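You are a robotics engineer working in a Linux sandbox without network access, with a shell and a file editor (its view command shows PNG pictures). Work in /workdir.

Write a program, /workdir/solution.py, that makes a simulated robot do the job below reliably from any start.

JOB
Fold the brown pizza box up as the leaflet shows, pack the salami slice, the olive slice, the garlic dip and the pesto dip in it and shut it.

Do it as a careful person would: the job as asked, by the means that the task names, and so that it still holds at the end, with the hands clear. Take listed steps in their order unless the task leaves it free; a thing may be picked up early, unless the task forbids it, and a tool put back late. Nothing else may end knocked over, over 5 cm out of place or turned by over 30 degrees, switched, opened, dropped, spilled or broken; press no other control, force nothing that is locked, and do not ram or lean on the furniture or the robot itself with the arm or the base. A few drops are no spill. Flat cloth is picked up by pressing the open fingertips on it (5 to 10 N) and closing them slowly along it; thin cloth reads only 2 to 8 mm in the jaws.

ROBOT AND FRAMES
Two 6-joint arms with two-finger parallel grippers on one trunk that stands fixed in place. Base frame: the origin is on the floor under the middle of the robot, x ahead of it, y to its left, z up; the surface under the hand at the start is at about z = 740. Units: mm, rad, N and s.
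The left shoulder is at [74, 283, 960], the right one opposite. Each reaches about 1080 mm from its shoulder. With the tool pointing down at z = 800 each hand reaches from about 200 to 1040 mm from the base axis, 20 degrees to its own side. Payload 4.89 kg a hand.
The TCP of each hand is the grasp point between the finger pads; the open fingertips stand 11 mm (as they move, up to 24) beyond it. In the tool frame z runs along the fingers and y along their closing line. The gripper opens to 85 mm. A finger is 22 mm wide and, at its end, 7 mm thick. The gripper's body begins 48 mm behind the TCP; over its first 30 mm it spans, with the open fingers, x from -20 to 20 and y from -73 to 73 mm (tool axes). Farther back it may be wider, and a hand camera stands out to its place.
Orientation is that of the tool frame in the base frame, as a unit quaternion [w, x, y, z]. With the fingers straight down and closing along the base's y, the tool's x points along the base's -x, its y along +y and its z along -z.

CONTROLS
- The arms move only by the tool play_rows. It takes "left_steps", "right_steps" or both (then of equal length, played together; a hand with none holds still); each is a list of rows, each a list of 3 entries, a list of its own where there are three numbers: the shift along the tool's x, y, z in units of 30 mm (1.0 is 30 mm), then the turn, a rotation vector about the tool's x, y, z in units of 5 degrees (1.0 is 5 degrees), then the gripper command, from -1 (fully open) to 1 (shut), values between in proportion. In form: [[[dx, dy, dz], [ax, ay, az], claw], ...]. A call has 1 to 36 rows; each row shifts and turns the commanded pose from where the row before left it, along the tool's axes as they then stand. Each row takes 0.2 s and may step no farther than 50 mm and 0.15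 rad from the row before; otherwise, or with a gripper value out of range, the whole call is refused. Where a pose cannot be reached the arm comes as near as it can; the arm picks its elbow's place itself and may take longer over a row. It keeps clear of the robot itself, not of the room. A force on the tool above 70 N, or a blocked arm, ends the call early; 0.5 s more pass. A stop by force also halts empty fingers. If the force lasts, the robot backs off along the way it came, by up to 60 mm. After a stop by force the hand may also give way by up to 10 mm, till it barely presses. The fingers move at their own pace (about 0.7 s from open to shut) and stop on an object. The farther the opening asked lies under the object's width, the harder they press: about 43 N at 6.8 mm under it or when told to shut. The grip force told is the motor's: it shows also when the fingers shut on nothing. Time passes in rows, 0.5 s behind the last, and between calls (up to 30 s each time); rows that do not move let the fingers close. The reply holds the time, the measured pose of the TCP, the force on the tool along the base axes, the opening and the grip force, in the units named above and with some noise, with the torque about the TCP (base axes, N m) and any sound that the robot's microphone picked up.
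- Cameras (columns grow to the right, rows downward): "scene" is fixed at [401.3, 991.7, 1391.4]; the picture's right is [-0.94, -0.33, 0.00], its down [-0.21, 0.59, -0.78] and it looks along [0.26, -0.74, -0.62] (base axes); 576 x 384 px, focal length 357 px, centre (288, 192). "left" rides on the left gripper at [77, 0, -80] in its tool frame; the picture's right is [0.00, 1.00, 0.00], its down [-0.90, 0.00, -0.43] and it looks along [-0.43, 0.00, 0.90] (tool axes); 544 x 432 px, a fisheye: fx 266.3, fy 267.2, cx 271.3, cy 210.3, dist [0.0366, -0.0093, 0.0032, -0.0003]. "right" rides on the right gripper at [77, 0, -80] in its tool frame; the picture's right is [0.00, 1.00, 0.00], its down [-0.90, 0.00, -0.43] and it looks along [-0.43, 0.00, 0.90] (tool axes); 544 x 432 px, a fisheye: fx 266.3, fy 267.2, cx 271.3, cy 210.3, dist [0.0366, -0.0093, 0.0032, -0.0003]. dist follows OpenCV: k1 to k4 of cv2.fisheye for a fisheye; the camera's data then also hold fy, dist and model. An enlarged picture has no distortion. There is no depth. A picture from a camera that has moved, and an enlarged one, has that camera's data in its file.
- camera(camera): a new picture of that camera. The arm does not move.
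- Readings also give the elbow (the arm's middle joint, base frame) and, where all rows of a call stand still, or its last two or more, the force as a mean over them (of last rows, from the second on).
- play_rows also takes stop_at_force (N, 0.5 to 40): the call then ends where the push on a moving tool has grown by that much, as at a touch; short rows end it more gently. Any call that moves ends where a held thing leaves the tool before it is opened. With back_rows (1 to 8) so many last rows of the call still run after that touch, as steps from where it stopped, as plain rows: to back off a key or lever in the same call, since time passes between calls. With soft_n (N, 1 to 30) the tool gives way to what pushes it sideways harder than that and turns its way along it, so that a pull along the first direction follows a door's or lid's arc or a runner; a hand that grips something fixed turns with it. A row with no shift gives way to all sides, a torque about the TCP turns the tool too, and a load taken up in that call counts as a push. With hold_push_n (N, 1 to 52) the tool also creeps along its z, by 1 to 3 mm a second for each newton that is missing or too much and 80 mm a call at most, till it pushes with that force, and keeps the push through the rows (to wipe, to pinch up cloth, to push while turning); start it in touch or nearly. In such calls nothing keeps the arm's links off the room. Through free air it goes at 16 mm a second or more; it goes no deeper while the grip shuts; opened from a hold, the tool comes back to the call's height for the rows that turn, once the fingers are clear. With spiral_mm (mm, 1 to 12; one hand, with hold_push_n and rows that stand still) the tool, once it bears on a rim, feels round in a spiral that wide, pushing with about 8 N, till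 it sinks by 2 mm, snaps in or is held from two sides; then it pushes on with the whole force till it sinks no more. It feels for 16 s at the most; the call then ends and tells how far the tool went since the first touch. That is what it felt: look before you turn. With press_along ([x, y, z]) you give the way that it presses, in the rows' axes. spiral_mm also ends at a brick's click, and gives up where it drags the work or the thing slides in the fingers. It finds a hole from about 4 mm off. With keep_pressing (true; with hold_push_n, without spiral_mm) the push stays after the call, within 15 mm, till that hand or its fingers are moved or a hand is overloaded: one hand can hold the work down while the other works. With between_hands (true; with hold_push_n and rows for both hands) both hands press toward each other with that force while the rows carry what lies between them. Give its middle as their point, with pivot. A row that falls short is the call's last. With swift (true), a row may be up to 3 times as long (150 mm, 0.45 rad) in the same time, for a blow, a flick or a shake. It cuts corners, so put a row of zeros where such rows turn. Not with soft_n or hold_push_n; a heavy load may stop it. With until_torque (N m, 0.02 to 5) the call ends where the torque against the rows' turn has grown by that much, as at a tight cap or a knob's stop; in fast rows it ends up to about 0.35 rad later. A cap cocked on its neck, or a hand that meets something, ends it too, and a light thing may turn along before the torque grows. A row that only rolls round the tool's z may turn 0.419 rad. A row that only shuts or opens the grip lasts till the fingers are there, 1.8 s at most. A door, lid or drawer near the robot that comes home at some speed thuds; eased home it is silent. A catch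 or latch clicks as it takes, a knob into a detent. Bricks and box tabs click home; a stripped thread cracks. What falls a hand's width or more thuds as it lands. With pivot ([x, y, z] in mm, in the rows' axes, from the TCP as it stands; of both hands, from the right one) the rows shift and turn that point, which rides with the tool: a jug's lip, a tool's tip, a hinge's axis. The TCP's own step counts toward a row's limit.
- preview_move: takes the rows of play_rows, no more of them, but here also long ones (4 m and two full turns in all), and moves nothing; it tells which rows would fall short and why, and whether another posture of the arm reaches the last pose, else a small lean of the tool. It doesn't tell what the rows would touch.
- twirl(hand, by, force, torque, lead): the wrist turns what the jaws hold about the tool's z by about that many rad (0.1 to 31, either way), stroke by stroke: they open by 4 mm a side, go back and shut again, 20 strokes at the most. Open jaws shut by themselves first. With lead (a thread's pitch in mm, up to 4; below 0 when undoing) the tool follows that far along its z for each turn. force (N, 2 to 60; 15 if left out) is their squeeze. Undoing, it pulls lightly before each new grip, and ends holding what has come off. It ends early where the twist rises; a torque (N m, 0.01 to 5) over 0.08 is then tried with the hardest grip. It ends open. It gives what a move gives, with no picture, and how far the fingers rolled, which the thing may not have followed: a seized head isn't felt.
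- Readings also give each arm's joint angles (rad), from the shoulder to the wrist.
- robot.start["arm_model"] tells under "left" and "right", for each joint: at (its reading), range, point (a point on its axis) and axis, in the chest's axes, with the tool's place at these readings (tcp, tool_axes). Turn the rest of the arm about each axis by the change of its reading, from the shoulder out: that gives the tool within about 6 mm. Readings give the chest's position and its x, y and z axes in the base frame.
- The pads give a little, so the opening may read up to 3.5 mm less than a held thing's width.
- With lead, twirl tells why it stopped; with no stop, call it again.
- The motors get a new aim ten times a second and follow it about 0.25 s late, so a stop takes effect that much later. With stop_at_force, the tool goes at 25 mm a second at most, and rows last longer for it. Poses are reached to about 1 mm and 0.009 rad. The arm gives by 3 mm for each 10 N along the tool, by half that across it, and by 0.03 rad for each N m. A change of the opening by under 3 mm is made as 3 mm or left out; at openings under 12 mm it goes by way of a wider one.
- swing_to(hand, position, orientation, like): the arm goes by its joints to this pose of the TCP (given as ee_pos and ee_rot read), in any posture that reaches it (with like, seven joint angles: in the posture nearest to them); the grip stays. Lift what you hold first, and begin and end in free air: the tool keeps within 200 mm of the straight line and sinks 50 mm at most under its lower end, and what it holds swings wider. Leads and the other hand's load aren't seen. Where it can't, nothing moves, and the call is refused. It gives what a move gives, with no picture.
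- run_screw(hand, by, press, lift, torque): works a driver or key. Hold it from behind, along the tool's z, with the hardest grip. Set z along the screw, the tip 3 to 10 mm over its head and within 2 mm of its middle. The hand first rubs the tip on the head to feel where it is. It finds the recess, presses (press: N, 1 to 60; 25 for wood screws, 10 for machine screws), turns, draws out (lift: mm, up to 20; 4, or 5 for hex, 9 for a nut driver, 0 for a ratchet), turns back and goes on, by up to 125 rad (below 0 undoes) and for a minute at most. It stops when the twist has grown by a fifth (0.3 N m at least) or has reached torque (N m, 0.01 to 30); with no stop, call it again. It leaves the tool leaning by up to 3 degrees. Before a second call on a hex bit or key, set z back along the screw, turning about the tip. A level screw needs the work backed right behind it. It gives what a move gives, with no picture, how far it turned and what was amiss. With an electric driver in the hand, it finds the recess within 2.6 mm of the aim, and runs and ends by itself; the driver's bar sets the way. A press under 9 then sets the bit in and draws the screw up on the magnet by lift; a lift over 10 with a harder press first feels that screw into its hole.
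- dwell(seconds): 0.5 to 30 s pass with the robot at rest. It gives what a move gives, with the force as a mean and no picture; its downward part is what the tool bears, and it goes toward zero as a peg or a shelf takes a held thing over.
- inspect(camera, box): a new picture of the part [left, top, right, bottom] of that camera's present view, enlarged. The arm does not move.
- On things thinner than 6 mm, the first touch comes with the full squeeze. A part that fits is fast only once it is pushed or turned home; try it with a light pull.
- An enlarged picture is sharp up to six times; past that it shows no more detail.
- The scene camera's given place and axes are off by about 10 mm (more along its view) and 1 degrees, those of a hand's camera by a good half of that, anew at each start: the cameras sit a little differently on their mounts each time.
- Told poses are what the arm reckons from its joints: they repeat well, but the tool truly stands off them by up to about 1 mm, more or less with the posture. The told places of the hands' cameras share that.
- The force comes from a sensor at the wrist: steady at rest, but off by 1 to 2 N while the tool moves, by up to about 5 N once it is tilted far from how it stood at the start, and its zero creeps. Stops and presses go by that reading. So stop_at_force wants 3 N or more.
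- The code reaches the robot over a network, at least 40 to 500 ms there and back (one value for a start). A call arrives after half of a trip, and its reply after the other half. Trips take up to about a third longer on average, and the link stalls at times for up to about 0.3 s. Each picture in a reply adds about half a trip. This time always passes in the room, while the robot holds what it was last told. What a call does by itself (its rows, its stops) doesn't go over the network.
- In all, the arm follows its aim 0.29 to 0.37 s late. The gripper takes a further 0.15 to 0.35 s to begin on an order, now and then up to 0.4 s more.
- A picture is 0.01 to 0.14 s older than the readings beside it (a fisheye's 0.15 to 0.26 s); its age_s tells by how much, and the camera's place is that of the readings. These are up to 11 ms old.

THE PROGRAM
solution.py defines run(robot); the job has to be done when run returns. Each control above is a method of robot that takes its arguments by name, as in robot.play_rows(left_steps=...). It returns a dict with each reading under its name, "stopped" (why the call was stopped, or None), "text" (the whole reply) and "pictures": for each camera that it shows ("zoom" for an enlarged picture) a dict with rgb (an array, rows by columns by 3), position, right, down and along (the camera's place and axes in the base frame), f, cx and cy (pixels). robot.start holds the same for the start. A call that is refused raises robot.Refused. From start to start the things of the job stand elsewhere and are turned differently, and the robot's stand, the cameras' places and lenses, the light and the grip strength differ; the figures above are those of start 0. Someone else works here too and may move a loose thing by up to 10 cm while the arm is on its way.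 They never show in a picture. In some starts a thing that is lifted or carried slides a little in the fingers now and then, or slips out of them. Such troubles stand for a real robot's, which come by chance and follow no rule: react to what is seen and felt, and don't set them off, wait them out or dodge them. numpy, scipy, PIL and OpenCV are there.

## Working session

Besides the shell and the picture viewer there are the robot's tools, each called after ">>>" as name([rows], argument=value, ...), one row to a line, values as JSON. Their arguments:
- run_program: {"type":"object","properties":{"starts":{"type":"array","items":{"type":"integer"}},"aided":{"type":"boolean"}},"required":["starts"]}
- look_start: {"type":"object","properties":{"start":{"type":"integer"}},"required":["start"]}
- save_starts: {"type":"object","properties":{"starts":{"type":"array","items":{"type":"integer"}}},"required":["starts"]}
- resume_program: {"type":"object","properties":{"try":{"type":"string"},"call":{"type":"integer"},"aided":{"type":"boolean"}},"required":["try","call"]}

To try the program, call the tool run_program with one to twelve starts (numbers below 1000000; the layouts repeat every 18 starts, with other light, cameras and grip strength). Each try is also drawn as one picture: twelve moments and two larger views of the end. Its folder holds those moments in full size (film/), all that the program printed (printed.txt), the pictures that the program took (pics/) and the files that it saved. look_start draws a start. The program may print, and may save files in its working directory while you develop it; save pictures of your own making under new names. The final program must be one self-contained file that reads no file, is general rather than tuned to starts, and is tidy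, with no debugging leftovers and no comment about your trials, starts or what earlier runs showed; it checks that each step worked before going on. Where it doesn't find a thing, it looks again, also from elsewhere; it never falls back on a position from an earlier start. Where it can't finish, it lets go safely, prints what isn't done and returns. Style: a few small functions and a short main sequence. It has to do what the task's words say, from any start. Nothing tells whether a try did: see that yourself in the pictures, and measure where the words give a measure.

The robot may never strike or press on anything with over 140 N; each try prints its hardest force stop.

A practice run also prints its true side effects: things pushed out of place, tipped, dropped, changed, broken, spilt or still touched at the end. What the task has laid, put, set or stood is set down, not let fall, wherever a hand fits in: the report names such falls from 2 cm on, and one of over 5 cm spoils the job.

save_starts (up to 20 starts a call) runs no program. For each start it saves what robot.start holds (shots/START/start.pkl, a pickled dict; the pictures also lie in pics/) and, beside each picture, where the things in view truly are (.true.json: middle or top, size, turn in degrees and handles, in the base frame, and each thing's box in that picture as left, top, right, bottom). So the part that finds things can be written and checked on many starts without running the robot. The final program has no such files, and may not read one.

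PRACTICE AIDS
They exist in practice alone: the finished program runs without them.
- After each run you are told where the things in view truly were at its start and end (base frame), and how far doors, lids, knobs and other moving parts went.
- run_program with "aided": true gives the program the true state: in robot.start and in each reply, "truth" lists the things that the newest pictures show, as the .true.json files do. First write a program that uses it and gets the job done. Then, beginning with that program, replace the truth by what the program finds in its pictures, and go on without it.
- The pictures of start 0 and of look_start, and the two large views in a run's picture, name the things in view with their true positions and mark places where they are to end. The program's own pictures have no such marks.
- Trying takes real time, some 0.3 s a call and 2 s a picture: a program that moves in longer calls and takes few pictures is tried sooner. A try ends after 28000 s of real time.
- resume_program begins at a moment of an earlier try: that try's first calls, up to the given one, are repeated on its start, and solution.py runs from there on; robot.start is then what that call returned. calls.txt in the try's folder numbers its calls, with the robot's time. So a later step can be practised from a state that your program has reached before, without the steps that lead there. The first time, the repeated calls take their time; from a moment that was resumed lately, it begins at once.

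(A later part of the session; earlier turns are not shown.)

```bash
cd /workdir && cat src/b_see.py src/c_look.py
```

```text
# ---------------------------------------------------------------- seeing the food

Kind = namedtuple('Kind', 'width top squeeze grip_z tip_z sure')
Food = namedtuple('Food', 'name kind colour spots spot_radius place')
SLICE, DIP = Kind(50, 17.5, 46, 9, 4.5, .42), Kind(44, 26, 39, 24, 12, .52)
CHEESE, WHITE, GREEN = ((.4, .7), (.25, 1.5)), ((.03, -.1), (.22, .55)), ((1, .32), (.7, .47))
SALAMI = (-35.8, -6.7), (-14.8, 8.5), (3, -9.7), (22.7, 8.1)
OLIVES = (-38.3, -8.5), (-28.3, 7.3), (-20.3, -7.3), (-11.8, 8), (-1.3, -8.8), (5.2, 10.8), (13, -7.3), (23.2, 11)
FOODS = (Food('salami slice', SLICE, CHEESE, SALAMI, 9.4, (-24.5, -32)),
         Food('olive slice', SLICE, CHEESE, OLIVES, 4.8, (-24.5, 40)),
         Food('garlic dip', DIP, WHITE, (), 0, (52.5, -32)),
         Food('pesto dip', DIP, GREEN, (), 0, (52.5, 40)))
Sight = namedtuple('Sight', 'score foot yaw')


def edge_field(image, faint):
    """The direction of edges, whichever side is brighter, as two layers that fade where edges are faint."""
    slopes = cv2.Sobel(image, -1, 1, 0) + 1j * cv2.Sobel(image, -1, 0, 1)
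    field = (np.atleast_3d(slopes) ** 2).sum(-1)
    field /= np.abs(field) + faint ** 2
    return np.dstack([field.real, field.imag])


def food_template(food, yaw, step):
    """The edges and the area of the main colour on top of a thing that is turned by yaw."""
    ticks = np.arange(-1, 1.001, 1 / round(food.kind.width * (1.2 if food.spots else .65) / step))
    ticks *= len(ticks) // 2 * step
    x, y = np.moveaxis(np.stack(np.meshgrid(ticks, ticks, indexing='ij'), -1) @ rot('z', yaw)[:2, :2], -1, 0)

    def edges_of(distance):
        return edge_field(distance, 1) * np.exp(-(distance / step) ** 2)[..., None]

    if food.spots:
        spots = food.spot_radius - np.min([np.hypot(x - a, y - b) for a, b in food.spots], 0)
        outside = np.max([spots, np.abs(x + 8.5) - 38, np.abs(y) - 20.5], 0)
        crust = np.abs(x - 42) < 6                      # its sides tell one end of a slice from the other
        edges = edges_of(spots) + 2 * edges_of(np.abs(y) - 24) * crust[..., None]
    else:
        outside = np.hypot(x, y) - 22
        edges = edges_of(outside)
    inside, rim = outside < 0, (outside > 0) & (outside < 4)
    return np.float32(edges / np.linalg.norm(edges, axis=-1).sum()), np.float32(inside / inside.sum() - rim / rim.sum())


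def match_food(pictures, food, foot, radius, yaws, step):
    """The match that all pictures agree on best, for a thing within radius of the point foot and at its level."""
    templates = [food_template(food, yaw, step) for yaw in (yaws if food.spots else [0])]
    margin, scores = len(templates[0][0]) // 2, 0
    for picture in pictures:
        rgb, points = plan_view(picture, foot + vec(0, 0, food.kind.top), (margin + radius // step) * step, step)
        logs = np.log(cv2.GaussianBlur(rgb, (0, 0), .8) + 8)
        off_colour = (logs @ [[-1, 1], [2, 0], [-1, -1]] - food.colour[0]) / food.colour[1]
        layers = np.float32(edge_field(logs, .35)), np.float32(np.exp(-(off_colour ** 2).sum(-1)))
        edges, colour = (np.array([cv2.matchTemplate(layers[k], template[k], cv2.TM_CCORR) for template in templates])
                         for k in (0, 1))
        scores += edges * np.sqrt(np.clip(colour / .3, 0, 1)) / len(pictures)
    k, i, j = np.unravel_index(scores.argmax(), scores.shape)
    return Sight(scores[k, i, j], vec(*points[i + margin, j + margin, :2], foot[2]), yaws[k])

# ---------------------------------------------------------------- looking and holding

def toward(hand):
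    return 1 if hand == LEFT else -1


def view(x, y, z, roll=0, lean=0):
    return vec(x, y, z), rot('z', roll) @ rot('y', -lean) @ DOWN, OPEN


def park(bot, hand):
    bot.rise(hand, 170)
    bot.go(hand, (vec(-80, 230 * toward(hand), 200), *bot.pose(hand)[1:]))


def has_load(bot, hand):
    """Whether the jaws press on something; soft food pushes back little more than the reading wavers."""
    for _ in range(3):
        if bot.last[hand + '_grasp_force'] > .45:
            return True
        bot.dwell(.5)
    return False


def set_down(bot, hand, level):
    """Lowers a hand to a level, or until what it holds is borne; a first touch high above it is tried again."""
    for _ in range(2):
        if bot.pose(hand)[0][2] > level + 8:
            bot.touch(hand, bot.pose(hand)[0][2] - level, 3)


def let_go(bot, hand):
    """Sets down any food that a hand may hold, opens its jaws and takes it away from the work."""
    if hand == RIGHT and DIP.squeeze <= bot.gap[hand] <= SLICE.squeeze:
        set_down(bot, hand, 22)
    bot.stay(hand, 4, min(OPEN, bot.opening(hand) + 15))
    bot.path(hand, [drawn_back(bot.pose(hand), 40)])
    bot.rise(hand, 170)


def look(bot, hand, wanted=None):
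    """Finds the box anew, from other places if need be; returns whether it has the wanted folds."""
    wanted, seen = wanted or {}, False
    over_lid = hand == LEFT and 'back wall' in {**bot.folds, **wanted}
    pose = view(35, 110, 300) if over_lid else view(10, 150, 220) if hand == LEFT else view(10, -140, 200)
    if bot.pose(hand)[0][2] < 100:
        bot.rise(hand, 130)
    here, place, folds = bot.pose(hand), bot.place, bot.folds
    way = [moved(here, z=max(0, 270 - here[0][2]))] if over_lid else []
    for x, y, z in (0, 0, 0), (-50, 25, 10), (-20, 50, 50):
        fit = locate(bot.picture(hand, *way, moved(pose, x, y * toward(hand), z)), place, folds, wanted)
        if fit.good:
            bot.place, bot.folds, seen = fit.place, fit.folds, True
            if all(abs(fit.folds[name] - angle) < 15 for name, angle in wanted.items()):
                return True
        way = []
    if not seen:
        raise Unfinished('the box is not to be seen in the shape that it should have')
    return False


def pin(bot, hand, opening):
    """Pins the base to the table with two spread fingertips, and has the other hand see that they are on it."""
    axes = rot('x', -25 * toward(hand)) @ rot('z', -90 * toward(hand)) @ DOWN
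    pose = tips_at(vec(0, 50 if hand == LEFT else -35, 3), axes, opening)
    for _ in range(3):
        place = bot.place
        bot.go(hand, moved(pose, z=100), moved(pose, z=58))
        on_base = bot.touch(hand, 70, 5) and bot.pose(hand)[0][2] < pose[0][2] + 6
        if on_base:
            bot.stay(hand, 5, hold_push_n=45, keep_pressing=True, press_along=(axes.T @ vec(0, 0, -1)).tolist())
        look(bot, RIGHT if hand == LEFT else LEFT)
        if on_base and np.linalg.norm((bot.place - place)[:2]) < 10:
            return
        bot.rise(hand, 170)
    raise Unfinished('the base cannot be held down')


def make_fold(bot, hand, wanted, fold, *arguments):
    """Makes a fold, looks at it with the same hand and makes it again where it has not taken."""
    for _ in range(3):
        fold(bot, *arguments)
        if look(bot, hand, wanted):
            return
    raise Unfinished(f'the {list(wanted)[-1]} will not stay folded')


# ---------------------------------------------------------------- placing the blank

def find_blank(bot):
    """Looks for the flat blank from where the left hand starts, and from farther out if need be."""
    start = bot.pose(LEFT)
    for x, y in (0, 0), (80, -40), (80, 80):
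        picture = bot.picture(LEFT, moved(start, x, y))
        place = seek_box(picture, vec(*picture['position'][:2], 0) + [200, -50, 0], {})
        fit = fit_box([picture], place, {}, calibrate=True)
        if fit.good:
            bot.place = fit.place
            return
    raise Unfinished('the box is not to be seen')


def calibrate(bot, hand, *views):
    """Learns from several views of the flat blank how a camera sits on its hand; returns the first picture."""
    for _ in range(3):
        pictures = [bot.picture(hand, pose) for pose in views]
        fit = fit_box(pictures, bot.place, {}, calibrate=True)
        fit = fit_box([{**picture, 'mount': fit.mount} for picture in pictures], fit.place, {}, calibrate=True)
        if fit.good:
            bot.place, bot.mount[hand] = fit.place, fit.mount
            return {**pictures[0], 'mount': fit.mount}
        bot.place = seek_box(pictures[-1], bot.place, {})
    raise Unfinished(f'the {hand} camera does not see the blank clearly')


def carried(bot, pose, goal, shares):
    """The poses of a hand that rides on the box while the box goes to the goal."""
    shift, turn = rot('z', -bot.place[2]) @ vec(*(goal - bot.place)[:2], 0), goal[2] - bot.place[2]
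    return [(rot('z', turn * s) @ pose[0] + shift * s, rot('z', turn * s) @ pose[1], pose[2]) for s in shares]


def is_at(bot, goal, distance, angle):
    return np.all(np.abs(goal - bot.place) < [distance, distance, angle])


def drag(bot, goal):
    """Slides the flat blank toward a place with one fingertip of each hand."""
    poses = {LEFT: tips_at(vec(-30, 200, 3), rot('z', -90) @ DOWN, 0),
             RIGHT: tips_at(vec(-60, -130, 3), rot('z', 10) @ rot('y', -25) @ DOWN, 0)}
    for hand in HANDS:
        bot.go(hand, moved(poses[hand], z=80), moved(poses[hand], z=30))
        bot.touch(hand, 40, 4)
    rows = {}
    for hand in HANDS:
        way = carried(bot, moved(bot.pose(hand), z=-4), goal, np.r_[0, 0, np.linspace(0, 1, 14), 1])
        rows[hand] = bot.rows(hand, way + [moved(way[-1], z=z) for z in (10, 40, 80, 120)], 50, .15)
    bot.play(rows)
    bot.place = goal


def place_blank(bot):
    """Brings the blank square to the table's edge, where both hands reach all round it."""
    find_blank(bot)
    picture = calibrate(bot, LEFT, view(-10, 90, 260, -bot.place[2]), view(0, 170, 220, 90), view(0, 0, 220, -90))
    bot.edge, limit = free_table(picture, bot.place)
    goal = vec(bot.edge + 105, max(limit + 238, 140), 0)
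    for attempt in range(6):
        if is_at(bot, goal, 6 + attempt, 1.8 + attempt / 4):
            park(bot, LEFT)
            calibrate(bot, RIGHT, view(0, -160, 220, -90), view(0, -110, 220), view(-60, -30, 220, 90))
            return
        drag(bot, vec(goal[0], max(goal[1], bot.place[1]), 0) if abs(bot.place[2]) > 8 else goal)
        look(bot, LEFT)
    raise Unfinished('the blank cannot be brought within reach')
```

```bash
cd /workdir && cat src/c_steps.py
```

```text
# ---------------------------------------------------------------- folding the tray

def under_edge(bot, hand, pose_at):
    """Sets an open finger on the table beside a flat edge; returns the fingertip's height there."""
    pose = pose_at(0)
    bot.go(hand, moved(pose, z=80), moved(pose, z=7))
    bot.touch(hand, 9, 3)
    return bot.pose(hand)[0][2] - pose[0][2] - 1.5


def fold_side(bot, side):
    """Pushes on the edge of a side until it rises, and bends it over until the crease has set."""
    axes = rot('y', 4 * side) @ rot('z', -90) @ DOWN

    def at(angle, radius, z=0):
        return tips_at(vec(side * (91.5 + radius * cos(angle)), 15, radius * sin(angle) + z), axes, OPEN, side)

    floor = under_edge(bot, LEFT, lambda z: at(0, 53, z))
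    angles = 3, 7, 12, 18, 25, 32, *range(40, 141, 10), 147
    bot.path(LEFT, [at(0, radius, floor) for radius in (49, 46, 43, 42.5)]
             + [at(a, np.interp(a, [30, 60, 90], [42.5, 42, 40])) for a in angles])
    bot.dwell(12)
    bot.path(LEFT, [at(a, 41) for a in (130, 110, 90, 70)] + [at(70, 41, 60)])


def fold_ear(bot, hand, side, end):
    """Sweeps an ear of a standing side inward with the shut fingers."""
    axes = rot('x', 35 if (side, end) == (FAR, FRONT) else 0) @ DOWN

    def at(angle):
        outward, along = vec(side * cos(angle), end * sin(angle), 0), vec(-side * sin(angle), end * cos(angle), 0)
        thickness = np.abs(outward @ axes[:, :2]) @ [11, 7] + 1.5
        return tips_at(vec(side * 92.5, end * 93.3, 10) + 42 * along + thickness * outward, axes, 0)

    bot.go(hand, moved(at(-22), z=65))
    bot.path(hand, [at(a) for a in (-22, *range(-10, 141, 10), 142)])
    bot.dwell(12)
    bot.path(hand, [at(a) for a in range(127, 55, -15)] + [moved(at(60), z=70)])


def outer_tip(y, z, tilt, opening=OPEN, end=FRONT):
    """The pose with the tip of the finger that is nearer that end of the blank at (y, z)."""
    return tips_at(vec(0, y, z), rot('x', -end * tilt) @ DOWN, opening, end)


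def astride(z, opening):
    """The pose with one finger on either side of the front wall."""
    return tips_at(vec(0, -93, z), DOWN, opening)


def crease_wall_top(bot):
    """Lifts the front panel by its edge and pushes on, so that it buckles at the top of the wall."""
    def at(angle):
        radius = 104 - np.interp(angle, [3, 8, 17, 25], [5.5, 4.5, 4, 6])
        tilt = np.interp(angle, [1.5, 5, 12, 20], [4, 12, 30, 45])
        return outer_tip(-96.5 - radius * cos(angle), radius * sin(angle) - .5, tilt)

    floor = under_edge(bot, RIGHT, lambda z: outer_tip(-206, z, 4))
    bot.path(RIGHT, [outer_tip(y, floor, 4) for y in (-201, -198, -195.5, -195)]
             + [at(a) for a in (1.5, 3, 5, 8, 11, 14, 17, 20, 22.5)]
             + [outer_tip(*p) for p in ((-185, 40.5, 45), (-180, 42, 45), (-174, 43, 45), (-166, 43, 38),
                                        (-156, 43, 28), (-144, 43, 18), (-130, 40, 10))], turn=.07)
    bot.path(RIGHT, [outer_tip(-146, 35, 6), outer_tip(-153, 20, 4)]
             + [outer_tip(y, floor, 4) for y in (-153, -147, -143.5, -142.5)], step=10)
    if bot.lag(RIGHT)[2] > 5:                           # the inner finger rides on the folded edge: ease it down
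        bot.path(RIGHT, [outer_tip(-143.5, floor, 5 + i, 75 - 10 * i) for i in (0, 1, 2, 2, 2, 2)], step=2)
        bot.path(RIGHT, [outer_tip(y, floor, 4) for y in (-143.5, -142.5)], step=2)


def standing(angle):
    """The pose with the right hand's outer finger behind the front wall as that rises."""
    radius = np.interp(angle, [40, 90], [46, 38])
    y = -96.5 - radius * cos(angle) - np.interp(angle, [40, 90], [0, 2])
    return outer_tip(y, radius * sin(angle), np.interp(angle, [30, 90], [4, 30]))


def fold_front(bot):
    """Stands the front wall up, rolls the inner wall over the ears and pinches it home."""
    angles = 3, 7, 12, 18, 25, 32, 40, 50, 60, 70, 80, 90
    if bot.folds.get('front wall', 0) < 15:
        crease_wall_top(bot)
    else:
        bot.go(RIGHT, moved(standing(25), z=90))
        angles = angles[4:]
    bot.path(RIGHT, [standing(a) for a in angles] + [outer_tip(-99, 37, 66)])
    rolling = (37, 64, 45), (36, 45, 37), (36, 27, 31), (35, 4, 27), (26, 0, 24)
    bot.path(RIGHT, [outer_tip(-99, *p) for p in rolling], step=2.5, turn=.05)
    pinch_front(bot)


def pinch_front(bot):
    """Pinches the double wall flat, then lowers the fingers, which drags the tabs into their slots."""
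    for _ in range(4):
        bot.path(RIGHT, [outer_tip(-99, 13, 0, 23)] * 2, step=2.5)
        bot.path(RIGHT, [outer_tip(-99, 17, 0, 13)], step=1.2)
        bot.path(RIGHT, [astride(17, 0)] * 14)
        if bot.opening(RIGHT) < 10.8:
            break
    bot.path(RIGHT, [astride(9, 0)] * 6, step=1.5)
    bot.path(RIGHT, [astride(11, 40)] * 4 + [astride(75, 40)])


def seat_front(bot):
    """Presses on the top of the front wall, and pinches it again while it stands too high."""
    pose = tips_at(vec(0, -90, 60), rot('x', 5) @ rot('z', -90) @ DOWN, 0)
    for tries_left in 2, 1, 0:
        bot.go(RIGHT, moved(pose, z=20), pose)
        bot.touch(RIGHT, 15, 4)
        bot.stay(RIGHT, 10, hold_push_n=45)
        height = 60 + bot.reading(RIGHT)[0][2] - bot.to_base(pose)[0][2]
        bot.rise(RIGHT, 120)
        if height < 53.2 or not tries_left:
            return
        bot.go(RIGHT, astride(80, 30), astride(30, 30))
        pinch_front(bot)


def slide_tray(bot, goal):
    """Takes the tray by its front wall and slides it to the goal."""
    for _ in range(3):
        bot.go(RIGHT, astride(100, 36), astride(60, 36))
        if not bot.touch(RIGHT, 32, 5):
            bot.path(RIGHT, [astride(28, opening) for opening in (25, 15, 3, 3, 3)])
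            if 8 < bot.opening(RIGHT) < 12:
                bot.path(RIGHT, carried(bot, bot.pose(RIGHT), goal, np.linspace(0, 1, 9)))
                bot.place = goal
            bot.stay(RIGHT, 4, 36)
        bot.rise(RIGHT, 120)
        look(bot, LEFT)
        if is_at(bot, goal, 10, 3):
            return
    raise Unfinished('the tray cannot be turned on the table')


# ---------------------------------------------------------------- folding the lid

def raise_lid(bot):
    """Gets a finger under the flap where that overhangs the table and lifts lid and back wall as one plate."""
    def at(angle, radius=None):
        radius = radius or np.interp(angle, [14, 30], [263, 251.5])
        tilt = np.interp(angle, [0, 8, 30, 98], [35, 45, 45, -3])
        y, z = 96.5 + radius * cos(angle) + 1.5 * sin(angle), radius * sin(angle) - .5
        return moved(outer_tip(y, z, tilt, end=BACK), x=-45)

    bot.go(LEFT, moved(at(-3, 283), z=120), moved(at(-3, 283), z=40))
    bot.path(LEFT, [at(-3, 283)] + [at(a) for a in (-3, -1, 1, 3, 5, 8, 11, 14, *range(20, 99, 6))], step=30)
    bot.dwell(12)
    bot.path(LEFT, [at(a) for a in (90, 80, 70, 60, 50, 44)]
             + [moved(outer_tip(327, 222, 35, end=BACK), x=-45), outer_tip(330, 330, 20, end=BACK)])


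def lid_axes(angle):
    """The directions up the raised lid and out of its inner face."""
    return vec(0, cos(angle), sin(angle)), vec(0, -sin(angle), cos(angle))


def fold_wing(bot, side):
    """Turns a wing up between the fingers, then pinches it against the lid until the crease has set."""
    def at(lid, angle, reach, opening, slant):
        up, inward = lid_axes(lid)
        out = vec(side, 0, 0) * cos(angle) + inward * sin(angle)
        axes = tool_axes(side * (up * sin(slant) - out * cos(slant)), -up * cos(slant) - out * sin(slant))
        return tips_at(vec(side * 87, 96.5, 1.5) + 195.5 * up + reach * out, axes, opening)

    def fork(angle, opening=0):
        return at(40, angle, 30, opening, 25)

    def pinch(angle, wider=0, out=0):
        half = (180 - angle) / 2
        return at(43, -half, 10 + out - 27 * cos(half), 54 * sin(half) + 3 / cos(half) + wider, 30)

    start = bot.folds.get(f'{SIDE[side]} wing', 0)
    bot.go(LEFT, (vec(0, 380, 290), rot('x', -45) @ rot('z', -90) @ DOWN, 70),
           drawn_back(fork(start, 70), 90), drawn_back(fork(start, 70), 45))
    bot.path(LEFT, [fork(start, opening) for opening in (70, 55, 40, 25, 10, 0, 0, 0)])
    bot.path(LEFT, [fork(a) for a in np.r_[5:121:7.5, 125] if a > start])
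    bot.dwell(6)
    bot.path(LEFT, [fork(a) for a in np.r_[118:65:-7.5]] + [fork(68, 30)] * 3 + [drawn_back(fork(68, 30), 55)])
    bot.path(LEFT, [drawn_back(pinch(67, 16, 40), 55), pinch(67, 16, 40)])
    bot.path(LEFT, [pinch(67, 12, 6), pinch(67)], step=6)
    bot.path(LEFT, [pinch(a) for a in np.r_[75:121:7.5, 127:163:7, [163] * 4]])
    bot.dwell(12)
    bot.path(LEFT, [pinch(a) for a in range(153, 85, -12)] + [pinch(90, 12, 35), drawn_back(pinch(90, 12, 35), 60)])


def fold_flap(bot):
    """Turns the flap up between the fingers until the crease has set."""
    up, inward = lid_axes(40)

    def fork(angle, opening=0):
        out, near = up * cos(angle) + inward * sin(angle), vec(NEAR, 0, 0)
        axes = tool_axes(near * cos(35) - out * sin(35), -out * cos(35) - near * sin(35))
        return tips_at(vec(0, 96.5, 1.5) + 233 * up + 17 * out, axes, opening)

    start = bot.folds.get('flap', 0)
    bot.go(LEFT, drawn_back(fork(start, 70), 110), drawn_back(fork(start, 70), 50))
    bot.path(LEFT, [fork(start, opening) for opening in (70, 55, 40, 25, 10, 0, 0, 0)])
    bot.path(LEFT, [fork(a) for a in np.r_[5:113:7, 113] if a > start])
    bot.dwell(10)
    bot.path(LEFT, [fork(a) for a in np.r_[106:64:-7]] + [fork(65, 30)] * 3 + [drawn_back(fork(65, 30), 70)])


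# ---------------------------------------------------------------- packing

OVER_BOX = view(10, -20, 170, lean=15)


def find_food(bot, food, first):
    """Looks for a thing beside the box and in it, from one place after another, beginning with the given one."""
    middle = vec(bot.edge + 220, bot.place[1] - 250, BOARD_Z)
    poses = [bot.to_box(moved(view(x, y, 230, lean=lean), *middle))
             for x, y, lean in ((-150, -80, 8), (10, -80, 8), (-90, -200, 15), (-120, 40, 15))]
    poses.insert(1, OVER_BOX)
    for pose in poses[first:] + poses[:first]:
        sight = match_food([bot.picture(RIGHT, pose)], food, middle, 330, np.arange(0, 360, 8), 2)
        if sight.score > food.kind.sure:
            return sight
    raise Unfinished(f'the {food.name} is not to be seen')


def look_closely(bot, food, sight, heading, lean):
    """Makes sure of a thing's place, level and turn from two heights over it."""
    pose = bot.to_box(grasp(food.kind, sight.foot, heading, lean, food.kind.width + 10))
    pictures = [bot.picture(RIGHT, moved(pose, z=z)) for z in (110, 35)]
    in_box = np.abs(bot.to_box((sight.foot, DOWN, 0))[0]).max() < 90
    yaws = sight.yaw + np.r_[-12:13:3, 168:193:3]
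    return best_of(*(match_food(pictures, food, vec(*sight.foot[:2], z), 28, yaws, 1)
                     for z in ([FLOOR_Z] if in_box else [TABLE_Z, BOARD_Z])))


def goal_of(bot, food):
    return Sight(1, bot.to_base((vec(*food.place, FLOOR_Z - TABLE_Z), DOWN, 0))[0], bot.place[2])


def lies_well(bot, food, sight):
    """Whether a thing lies at its place, where the wings and the flap come down clear of it."""
    x, y, _ = np.abs((sight.foot - goal_of(bot, food).foot) @ bot.frame()[1])
    askew = abs(sin(sight.yaw - bot.place[2])) if food.spots else 0
    return sight.score > food.kind.sure and x + 25 * askew < 5 and y < 9


def within_reach(pose):
    """Whether the right arm gets to a pose in the base frame with its elbow still a little bent."""
    return np.linalg.norm((pose[0] - 255 * pose[1][:, 2])[:2] - RIGHT_ARM) < 905


def grasp(kind, foot, heading, lean, opening):
    """The pose in which the right hand holds a thing that stands on the point foot."""
    axes = rot('z', heading) @ rot('y', -lean) @ DOWN
    beyond = (kind.grip_z - kind.tip_z) / cos(lean)
    return jaws(tips_at(foot + vec(0, 0, kind.grip_z) + axes[:, 2] * beyond, axes, kind.width), opening)


def bearing_of(foot):
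    return np.degrees(np.arctan2(*(foot[:2] - RIGHT_ARM)[::-1]))


def along(line, heading):
    """Of the two directions along a line, the one that is nearer a heading."""
    return heading + (line - heading + 90) % 180 - 90


def plan_grasp(bot, food, sight, swing):
    """A heading and a lean of the hand that serve both to take a thing and to set it down, or None."""
    ahead, goal = bearing_of(sight.foot), goal_of(bot, food)
    for heading in [along(sight.yaw, ahead)] if food.spots else [ahead + swing, ahead]:
        for lean in (15, 20, 24, 28) if food.spots else (15, 20, 24, 28, 32):
            if (within_reach(grasp(food.kind, sight.foot, heading, lean, 0))
                    and within_reach(grasp(food.kind, goal.foot, goal.yaw, lean, 0))):
                return heading, lean
    return None


def pull_closer(bot, food, sight):
    """Hooks the fingertips behind a thing that lies too far out and draws it toward the robot."""
    heading = along(sight.yaw + 90, bearing_of(sight.foot)) if food.spots else bearing_of(sight.foot)
    out = vec(cos(heading), sin(heading), 0)
    pose = tips_at(sight.foot + 46 * out + vec(0, 0, 12.5), rot('z', heading) @ rot('y', -35) @ DOWN, 30)
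    bot.go(RIGHT, moved(bot.to_box(pose), z=70), moved(bot.to_box(pose), z=25))
    if not bot.touch(RIGHT, 25, 4):
        bot.path(RIGHT, [bot.to_box(moved(pose, *(-distance * out))) for distance in (90, 82)], step=8)
    bot.rise(RIGHT, 120)


def take(bot, food, sight, heading, lean):
    """Picks a thing up gently and lifts it higher than the walls; returns whether the hand has it."""
    kind = food.kind
    heading = along(sight.yaw, heading) if food.spots else heading
    pose = bot.to_box(grasp(kind, sight.foot, heading, lean, kind.width + 10))
    bot.go(RIGHT, moved(pose, z=32))
    if bot.touch(RIGHT, 32, 3.5):
        if bot.pose(RIGHT)[0][2] > pose[0][2] + 6:
            return False
        pose = moved(bot.pose(RIGHT), z=3)
    closed = jaws(pose, kind.squeeze)
    bot.path(RIGHT, [jaws(pose, kind.width + 4)] * 3 + [closed] * 4)
    bot.path(RIGHT, [moved(closed, z=15), moved(closed, z=TABLE_Z + 62 - sight.foot[2])], step=15)
    return has_load(bot, RIGHT)


def put(bot, food, lean):
    """Carries the held thing over the wall and sets it down at its place in the box."""
    _, foot, yaw = goal_of(bot, food)
    pose = bot.to_box(grasp(food.kind, foot, yaw, lean, food.kind.squeeze))
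    bot.path(RIGHT, [moved(pose, z=59)], step=25)
    set_down(bot, RIGHT, pose[0][2] - 1)
    bot.stay(RIGHT, 4, food.kind.width + 4)
    bot.rise(RIGHT, 110)


def pack_one(bot, food, may_pull):
    """Moves a thing until it is seen at its place, unless it is out of reach and may not yet be pulled closer."""
    sight, misses = None, 0
    for _ in range(9):
        sight = sight or find_food(bot, food, misses // 2)
        plan = plan_grasp(bot, food, sight, 25 * misses * (-1) ** misses)
        if plan is None:
            if not may_pull:
                return
            pull_closer(bot, food, sight)
            sight = None
            continue
        sight = look_closely(bot, food, sight, *plan)
        if lies_well(bot, food, sight):
            return bot.rise(RIGHT, 130)
        if sight.score > food.kind.sure and take(bot, food, sight, *plan):
            put(bot, food, plan[1])
            sight = goal_of(bot, food)
        else:
            let_go(bot, RIGHT)
            sight, misses = None, misses + 1
    raise Unfinished(f'the {food.name} cannot be brought to its place')


# ---------------------------------------------------------------- shutting

def pressing(point, normal, tilt=62, opening=50):
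    """The pose with the left hand's inner finger on the outer face of card through a point (y, z)."""
    across, back = vec(cos(tilt), -sin(tilt)), vec(sin(tilt), cos(tilt))
    depth = min((a * across + b * back) @ normal for a, b in ((0, 0), (-6.5, 0), (-13, 6.5)))
    return tips_at(vec(0, *(point + normal * (1.5 - depth))), rot('x', -tilt) @ DOWN, opening, -1)


def behind_lid(angle, distance):
    """Pushes on the lid while it is still in line with the back wall."""
    return pressing(vec(96.5, 1.5) + distance * vec(cos(angle), sin(angle)), vec(sin(angle), -cos(angle)))


def on_lid(slope, distance=36, tilt=62, opening=50):
    """Pushes on the lid while it stands open by slope on the upright back wall."""
    point = vec(96.5, 51.5) + distance * vec(-cos(slope), sin(slope))
    return pressing(point, vec(sin(slope), cos(slope)), tilt, opening)


def on_lid_and_wall(slope):
    """Pushes on the lid with one finger while the other keeps the back wall upright."""
    tilt, opening = min(62, slope + 17), np.interp(slope, [16, 45], [66, 50])
    for distance in np.arange(34, 80, .25):
        pose = on_lid(slope, distance, tilt, opening)
        if (pose[0] + pose[1] @ vec(0, opening / 2, tip_length(opening)))[1] <= 98:
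            break
    return pose


def fence(y, z):
    """The pose with the flanks of the right hand's fingertips at (y, z), facing the front wall."""
    axes = rot('x', 30) @ rot('z', 90) @ DOWN
    return tips_at(vec(0, y, z) + 11 * axes[:, 0], axes, 50)


def tucking(slope, flap, radius=28, wider=0):
    """The pose with the right hand's fingers on lid and flap, bending the flap in to that angle."""
    half, axes = (180 - flap) / 2, rot('x', flap / 2 - slope) @ DOWN
    crease = vec(0, 96.5 - 183 * cos(slope), 51.5 + 183 * sin(slope))
    opening = 2 * (radius * sin(half) + 1.5 * cos(half)) + wider
    return tips_at(crease + axes[:, 2] * (radius * cos(half) - 1.5 * sin(half)), axes, opening)


def swing_lid(bot):
    """The left hand swings the lid over while the right one braces the box."""
    bot.go(RIGHT, fence(-125, 120), fence(-110, 30))
    bot.path(RIGHT, [fence(-94, 30)], step=4)
    start = behind_lid(26, 215)
    bot.go(LEFT, (vec(0, 400, 300), *start[1:]), drawn_back(start, 60))
    bot.path(LEFT, [behind_lid(a, np.interp(a, [50, 88], [215, 88])) for a in np.arange(26, 89, 3.1)]
             + [on_lid(slope) for slope in range(88, 47, -4)])
    bot.path(LEFT, [on_lid_and_wall(slope) for slope in range(45, 23, -3)])


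def grip_crease(bot):
    """Sets the right hand's fingers astride the crease of the flap; returns whether they sit well."""
    for lower in 0, 2, -2:
        bot.path(RIGHT, [drawn_back(tucking(24, 65), 55)])
        bot.path(RIGHT, [drawn_back(tucking(24 - lower, 65), 10), tucking(22, 65)], step=6)
        if bot.opening(RIGHT) < 55 and bot.lag(RIGHT)[2] < 2.5:
            return True
    return False


def tuck_flap(bot):
    """Bends the flap in, so that it passes behind the front wall; returns whether the lid then goes right down."""
    bot.path(RIGHT, [tucking(22, flap) for flap in (70, 75, 80, 85, 90, 95, 100, 105, 108, 108, 108)]
             + [tucking(slope, 108) for slope in (20, 18, 16, 14, 12, 10.5, 10.5, 10.5)]
             + [tucking(9, 100, 25), tucking(7, 92, 20), tucking(5, 88, 14)])
    home = tips_at(vec(0, -55, 54), rot('x', 20) @ DOWN, 0)
    bot.path(RIGHT, [moved(bot.pose(RIGHT), z=25), moved(home, z=31)])
    bot.touch(RIGHT, 31, 20)
    return bot.reading(RIGHT)[0][2] < bot.to_base(home)[0][2] + 4


def shut_lid(bot):
    """Shuts the lid and takes both hands off it; returns whether it went right down."""
    swing_lid(bot)
    bot.path(RIGHT, [fence(-150, 110)])
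    is_down = grip_crease(bot) and tuck_flap(bot)
    bot.path(RIGHT, [moved(bot.pose(RIGHT), y=-30, z=100)])
    park(bot, RIGHT)
    bot.path(LEFT, [moved(bot.pose(LEFT), y=30, z=40), moved(bot.pose(LEFT), y=120, z=240)])
    bot.dwell(10)
    return is_down


# ---------------------------------------------------------------- the job

def fold_tray(bot):
    pin(bot, RIGHT, 30)
    for side, name in SIDE.items():
        make_fold(bot, LEFT, {f'{name} side': 82}, fold_side, side)
    park(bot, LEFT)
    park(bot, RIGHT)
    pin(bot, LEFT, 50)
    for side, name in SIDE.items():
        make_fold(bot, RIGHT, {f'{name} front ear': 85}, fold_ear, RIGHT, side, FRONT)
    for _ in range(3):
        make_fold(bot, RIGHT, TRAY, fold_front)
        seat_front(bot)
        if look(bot, RIGHT, TRAY):
            return bot.rise(LEFT, 170)
    raise Unfinished('the tabs of the front wall do not hold')


def fold_lid(bot):
    look(bot, LEFT)
    x, y, _ = bot.place                                 # turned so that the flap overhangs the table's edge
    slide_tray(bot, vec(x - 6, max(y - 82, np.interp(x, [605, 755], [170, 135])), np.interp(x, [605, 755], [14, 20])))
    pin(bot, RIGHT, 50)
    for side, name in SIDE.items():
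        make_fold(bot, LEFT, {f'{name} back ear': 85}, fold_ear, LEFT, side, BACK)
    make_fold(bot, LEFT, {'lid': 1, 'back wall': 37.5}, raise_lid)
    if bot.place[0] < 640:                              # too near the robot for the left arm to get round a wing
        bot.rise(RIGHT, 120)
        slide_tray(bot, vec(655, *bot.place[1:]))
        pin(bot, RIGHT, 50)
    for side, name in SIDE.items():
        make_fold(bot, LEFT, {f'{name} wing': 93}, fold_wing, side)
    make_fold(bot, LEFT, {'flap': 66}, fold_flap)
    bot.rise(RIGHT, 170)


def pack(bot):
    bot.go(LEFT, (vec(35, 250, 330), rot('x', -25) @ DOWN, OPEN))
    for food in FOODS:
        pack_one(bot, food, may_pull=False)
    picture = bot.picture(RIGHT, OVER_BOX)
    for food in FOODS:
        _, foot, yaw = goal_of(bot, food)
        if not lies_well(bot, food, match_food([picture], food, foot, 20, yaw + np.r_[-9:10:3, 171:190:3], 1)):
            pack_one(bot, food, may_pull=True)


def shut(bot):
    park(bot, RIGHT)
    look(bot, LEFT)
    for _ in range(3):
        is_down = shut_lid(bot)
        if look(bot, RIGHT, SHUT) and is_down:
            return
    raise Unfinished('the lid will not stay shut')


def run(robot):
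    bot = Bot(robot)
    steps = [(place_blank, 'placing the blank'), (fold_tray, 'folding the tray'), (fold_lid, 'folding the lid'),
             (pack, 'packing the food'), (shut, 'shutting the box')]
    try:
        while steps:
            steps[0][0](bot)
            steps.pop(0)
    except (Unfinished, robot.Refused) as reason:
        for hand in HANDS:
            with suppress(Unfinished, robot.Refused):
                let_go(bot, hand)
        print(f'Stopped, as {reason}. Not done:', ', '.join(name for _, name in steps))
```

>>> run_program(starts=[100,101,102,103,104,105,106,107,108,109,110,111])

```text
start 100: the program ran to its end; ended at 784 s after 296 calls; force stops 0; side effects: none; picture: runs/063_start100/film.png
truly, at the start (base frame, mm): brown pizza box middle [634.0, 182.0, 741.0], turned 9.0 degrees; salami slice middle [797.0, -111.0, 760.0], turned 109.0 degrees; brown pizza box inside top [634.0, 184.0, 743.0], turned 9.0 degrees; olive slice middle [719.0, -137.0, 760.0], turned 109.0 degrees; garlic dip middle [652.0, -197.0, 763.0], turned 109.0 degrees; pesto dip middle [592.0, -144.0, 763.0], turned 109.0 degrees; soap valve middle [598.0, -305.0, 752.0], turned -90.0 degrees; pump piston middle [698.0, -330.0, 754.0], turned -90.0 degrees; pump spring middle [628.0, -375.0, 753.0], turned -90.0 degrees; bristle head middle [528.0, -375.0, 759.0], turned -90.0 degrees; serving board middle [702.0, -143.0, 745.0], turned 109.0 degrees; brown pizza box left side middle [518.0, 165.0, 741.0], turned to -0.0 degrees (shut 90.0, open 0.0); brown pizza box back wall middle [616.0, 303.0, 741.0], turned to -0.0 degrees (shut 90.0, open 0.0); brush stand middle [608.0, -490.0, 751.0], turned -90.0 degrees; brown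 pizza box left back ear middle [501.0, 285.0, 741.0], turned to 0.0 degrees (shut 90.0, open 0.0); brown pizza box right side middle [749.0, 200.0, 741.0], turned to 0.0 degrees (shut 90.0, open 0.0)
truly, at the end (base frame, mm): brown pizza box middle [657.0, 169.0, 741.0], turned 15.0 degrees; salami slice middle [643.0, 130.0, 753.0], turned 15.0 degrees; brown pizza box inside top [657.0, 171.0, 743.0], turned 15.0 degrees; olive slice middle [624.0, 203.0, 753.0], turned 15.0 degrees; garlic dip middle [719.0, 152.0, 756.0], turned 98.0 degrees; pesto dip middle [698.0, 223.0, 756.0], turned 95.0 degrees; brown pizza box wall top middle [682.0, 79.0, 792.0], turned to 86.0 degrees (shut 90.0, open 0.0); brown pizza box lid flap middle [680.0, 87.0, 773.0], turned to 87.6 degrees (shut 90.0, open 0.0); brown pizza box front wall middle [683.0, 76.0, 767.0], turned to 89.4 degrees (shut 90.0, open 0.0); brown pizza box inner wall middle [681.0, 83.0, 767.0], turned to 93.2 degrees (shut 90.0, open 0.0); brown pizza box left front ear middle [622.0, 63.0, 766.0], turned to 89.6 degrees (shut 90.0, open 0.0); brown pizza box lid middle [655.0, 176.0, 792.0], turned to 91.9 degrees (shut 90.0, open 0.0); brown pizza box right lid wing middle [739.0, 195.0, 773.0], turned to 93.2 degrees (shut 90.0, open 0.0); brown pizza box right side middle [745.0, 193.0, 767.0], turned to 90.6 degrees (shut 90.0, open 0.0); brown pizza box left lid wing middle [574.0, 150.0, 773.0], turned to 94.7 degrees (shut 90.0, open 0.0); brown pizza box left side middle [569.0, 145.0, 767.0], turned to 90.1 degrees (shut 90.0, open 0.0)
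truly, parts that move: brown pizza box left side turns from 90 (shut) to 0 (open) degrees: -0 at the start, -0 to 138.7 on the way, 90.1 at the end; brown pizza box back wall turns from 90 (shut) to 0 (open) degrees: -0 at the start, -0 to 90.5 on the way, 87.4 at the end; brown pizza box left back ear turns from 90 (shut) to 0 (open) degrees: 0 at the start, -8.6 to 143.4 on the way, 89.4 at the end; brown pizza box right side turns from 90 (shut) to 0 (open) degrees: 0 at the start, 0 to 138.6 on the way, 90.6 at the end; brown pizza box right back ear turns from 90 (shut) to 0 (open) degrees: 0 at the start, -8.3 to 144.9 on the way, 89.5 at the end; brown pizza box lid turns from 90 (shut) to 0 (open) degrees: -0 at the start, -1.3 to 91.9 on the way, 91.9 at the end; brown pizza box right lid wing turns from 90 (shut) to 0 (open) degrees: 0 at the start, 0 to 156.1 on the way, 93.2 at the end; brown pizza box left lid wing turns from 90 (shut) to 0 (open) degrees: 0 at the start, 0 to 159 on the way, 94.7 at the end

start 101: the program ran to its end; ended at 810 s after 280 calls; force stops 0; side effects: none; picture: runs/063_start101/film.png
truly, at the start (base frame, mm): brown pizza box middle [745.0, 135.0, 741.0], turned 14.0 degrees; salami slice middle [935.0, -212.0, 760.0], turned 78.0 degrees; brown pizza box inside top [744.0, 136.0, 743.0], turned 14.0 degrees; olive slice middle [854.0, -195.0, 760.0], turned 78.0 degrees; garlic dip middle [766.0, -212.0, 763.0], turned 78.0 degrees; pesto dip middle [742.0, -135.0, 763.0], turned 78.0 degrees; bristle head middle [628.0, -425.0, 759.0], turned -90.0 degrees; soap valve middle [698.0, -355.0, 752.0], turned -90.0 degrees; pump spring middle [728.0, -425.0, 753.0], turned -90.0 degrees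; brown pizza box left back ear middle [603.0, 225.0, 741.0], turned to 0.0 degrees (shut 90.0, open 0.0); pump piston middle [798.0, -380.0, 754.0], turned -90.0 degrees; brown pizza box left lid wing middle [584.0, 344.0, 741.0], turned to 0.0 degrees (shut 90.0, open 0.0); brush stand middle [708.0, -540.0, 751.0], turned -90.0 degrees; brown pizza box back wall middle [716.0, 253.0, 741.0], turned to -0.0 degrees (shut 90.0, open 0.0); brown pizza box lid middle [689.0, 366.0, 741.0], turned to 0.0 degrees (shut 90.0, open 0.0); brown pizza box left side middle [631.0, 107.0, 741.0], turned to 0.0 degrees (shut 90.0, open 0.0)
truly, at the end (base frame, mm): brown pizza box middle [716.0, 146.0, 741.0], turned 19.0 degrees; salami slice middle [704.0, 107.0, 753.0], turned 19.0 degrees; brown pizza box inside top [715.0, 147.0, 743.0], turned 19.0 degrees; olive slice middle [680.0, 176.0, 753.0], turned 19.0 degrees; garlic dip middle [777.0, 131.0, 756.0], turned 81.0 degrees; pesto dip middle [754.0, 201.0, 756.0], turned 74.0 degrees; brown pizza box wall top middle [746.0, 57.0, 792.0], turned to 87.4 degrees (shut 90.0, open 0.0); brown pizza box lid flap middle [743.0, 65.0, 773.0], turned to 87.7 degrees (shut 90.0, open 0.0); brown pizza box front wall middle [747.0, 54.0, 767.0], turned to 89.4 degrees (shut 90.0, open 0.0); brown pizza box inner wall middle [744.0, 61.0, 767.0], turned to 91.8 degrees (shut 90.0, open 0.0); brown pizza box left front ear middle [687.0, 37.0, 767.0], turned to 89.6 degrees (shut 90.0, open 0.0); brown pizza box lid middle [713.0, 152.0, 793.0], turned to 91.9 degrees (shut 90.0, open 0.0); brown pizza box right lid wing middle [796.0, 176.0, 773.0], turned to 93.8 degrees (shut 90.0, open 0.0); brown pizza box right side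 middle [802.0, 175.0, 767.0], turned to 90.2 degrees (shut 90.0, open 0.0); brown pizza box left lid wing middle [633.0, 121.0, 773.0], turned to 92.8 degrees (shut 90.0, open 0.0); brown pizza box left side middle [629.0, 116.0, 767.0], turned to 90.0 degrees (shut 90.0, open 0.0)
truly, parts that move: brown pizza box left back ear turns from 90 (shut) to 0 (open) degrees: 0 at the start, -9.3 to 144.1 on the way, 89.4 at the end; brown pizza box left lid wing turns from 90 (shut) to 0 (open) degrees: 0 at the start, -0.1 to 155.8 on the way, 92.8 at the end; brown pizza box back wall turns from 90 (shut) to 0 (open) degrees: -0 at the start, -0 to 90.5 on the way, 87.4 at the end; brown pizza box lid turns from 90 (shut) to 0 (open) degrees: 0 at the start, -0.4 to 91.9 on the way, 91.9 at the end; brown pizza box left side turns from 90 (shut) to 0 (open) degrees: 0 at the start, 0 to 139.1 on the way, 90 at the end; brown pizza box right back ear turns from 90 (shut) to 0 (open) degrees: 0 at the start, -3.7 to 143.9 on the way, 89.5 at the end; brown pizza box right side turns from 90 (shut) to 0 (open) degrees: 0 at the start, 0 to 136.3 on the way, 90.2 at the end; brown pizza box right lid wing turns from 90 (shut) to 0 (open) degrees: 0 at the start, 0 to 157.4 on the way, 93.8 at the end

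start 102: the program ran to its end; ended at 790 s after 298 calls; force stops 0; side effects: none; picture: runs/063_start102/film.png
truly, at the start (base frame, mm): brown pizza box middle [814.0, 305.0, 741.0], turned 33.0 degrees; salami slice middle [791.0, -80.0, 760.0], turned -78.0 degrees; brown pizza box inside top [813.0, 306.0, 743.0], turned 33.0 degrees; olive slice middle [871.0, -64.0, 760.0], turned -78.0 degrees; garlic dip middle [946.0, -13.0, 763.0], turned -78.0 degrees; pesto dip middle [999.0, -73.0, 763.0], turned -78.0 degrees; bristle head middle [678.0, -325.0, 759.0], turned -90.0 degrees; brown pizza box back wall middle [748.0, 407.0, 741.0], turned to -0.0 degrees (shut 90.0, open 0.0); soap valve middle [748.0, -255.0, 752.0], turned -90.0 degrees; brown pizza box left back ear middle [651.0, 343.0, 741.0], turned to 0.0 degrees (shut 90.0, open 0.0); brown pizza box lid middle [685.0, 505.0, 741.0], turned to -0.0 degrees (shut 90.0, open 0.0); brown pizza box left lid wing middle [593.0, 449.0, 741.0], turned to 0.0 degrees (shut 90.0, open 0.0); pump spring middle [778.0, -325.0, 753.0], turned -90.0 degrees; brown pizza box left side middle [716.0, 241.0, 741.0], turned to 0.0 degrees (shut 90.0, open 0.0); brown pizza box right back ear middle [846.0, 470.0, 741.0], turned to 0.0 degrees (shut 90.0, open 0.0); brown pizza box right lid wing middle [772.0, 565.0, 741.0], turned to 0.0 degrees (shut 90.0, open 0.0)
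truly, at the end (base frame, mm): brown pizza box middle [765.0, 154.0, 741.0], turned 21.0 degrees; salami slice middle [753.0, 115.0, 753.0], turned -159.0 degrees; brown pizza box inside top [764.0, 156.0, 743.0], turned 21.0 degrees; olive slice middle [727.0, 186.0, 753.0], turned -159.0 degrees; garlic dip middle [824.0, 145.0, 756.0], turned -54.0 degrees; pesto dip middle [798.0, 212.0, 756.0], turned -78.0 degrees; brown pizza box wall top middle [798.0, 67.0, 792.0], turned to 87.3 degrees (shut 90.0, open 0.0); brown pizza box lid flap middle [795.0, 75.0, 771.0], turned to 87.2 degrees (shut 90.0, open 0.0); brown pizza box front wall middle [799.0, 64.0, 767.0], turned to 89.4 degrees (shut 90.0, open 0.0); brown pizza box inner wall middle [796.0, 70.0, 767.0], turned to 91.9 degrees (shut 90.0, open 0.0); brown pizza box lid middle [762.0, 161.0, 792.0], turned to 92.4 degrees (shut 90.0, open 0.0); serving board middle [889.0, -60.0, 745.0], turned -78.0 degrees; brown pizza box right lid wing middle [843.0, 188.0, 772.0], turned to 94.2 degrees (shut 90.0, open 0.0); brown pizza box right side middle [850.0, 187.0, 767.0], turned to 90.3 degrees (shut 90.0, open 0.0); brown pizza box left lid wing middle [683.0, 128.0, 772.0], turned to 93.4 degrees (shut 90.0, open 0.0); brown pizza box left side middle [679.0, 122.0, 767.0], turned to 90.6 degrees (shut 90.0, open 0.0)
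truly, parts that move: brown pizza box back wall turns from 90 (shut) to 0 (open) degrees: -0 at the start, -0.1 to 90.5 on the way, 87.5 at the end; brown pizza box left back ear turns from 90 (shut) to 0 (open) degrees: 0 at the start, -10.3 to 145.1 on the way, 89.5 at the end; brown pizza box lid turns from 90 (shut) to 0 (open) degrees: -0 at the start, -0.8 to 92.4 on the way, 92.4 at the end; brown pizza box left lid wing turns from 90 (shut) to 0 (open) degrees: 0 at the start, -0.1 to 156.6 on the way, 93.4 at the end; brown pizza box left side turns from 90 (shut) to 0 (open) degrees: 0 at the start, 0 to 139.5 on the way, 90.6 at the end; brown pizza box right back ear turns from 90 (shut) to 0 (open) degrees: 0 at the start, -5.3 to 144.5 on the way, 89.5 at the end; brown pizza box right lid wing turns from 90 (shut) to 0 (open) degrees: 0 at the start, -0.1 to 158 on the way, 94.2 at the end; brown pizza box right side turns from 90 (shut) to 0 (open) degrees: 0 at the start, 0 to 137.1 on the way, 90.3 at the end

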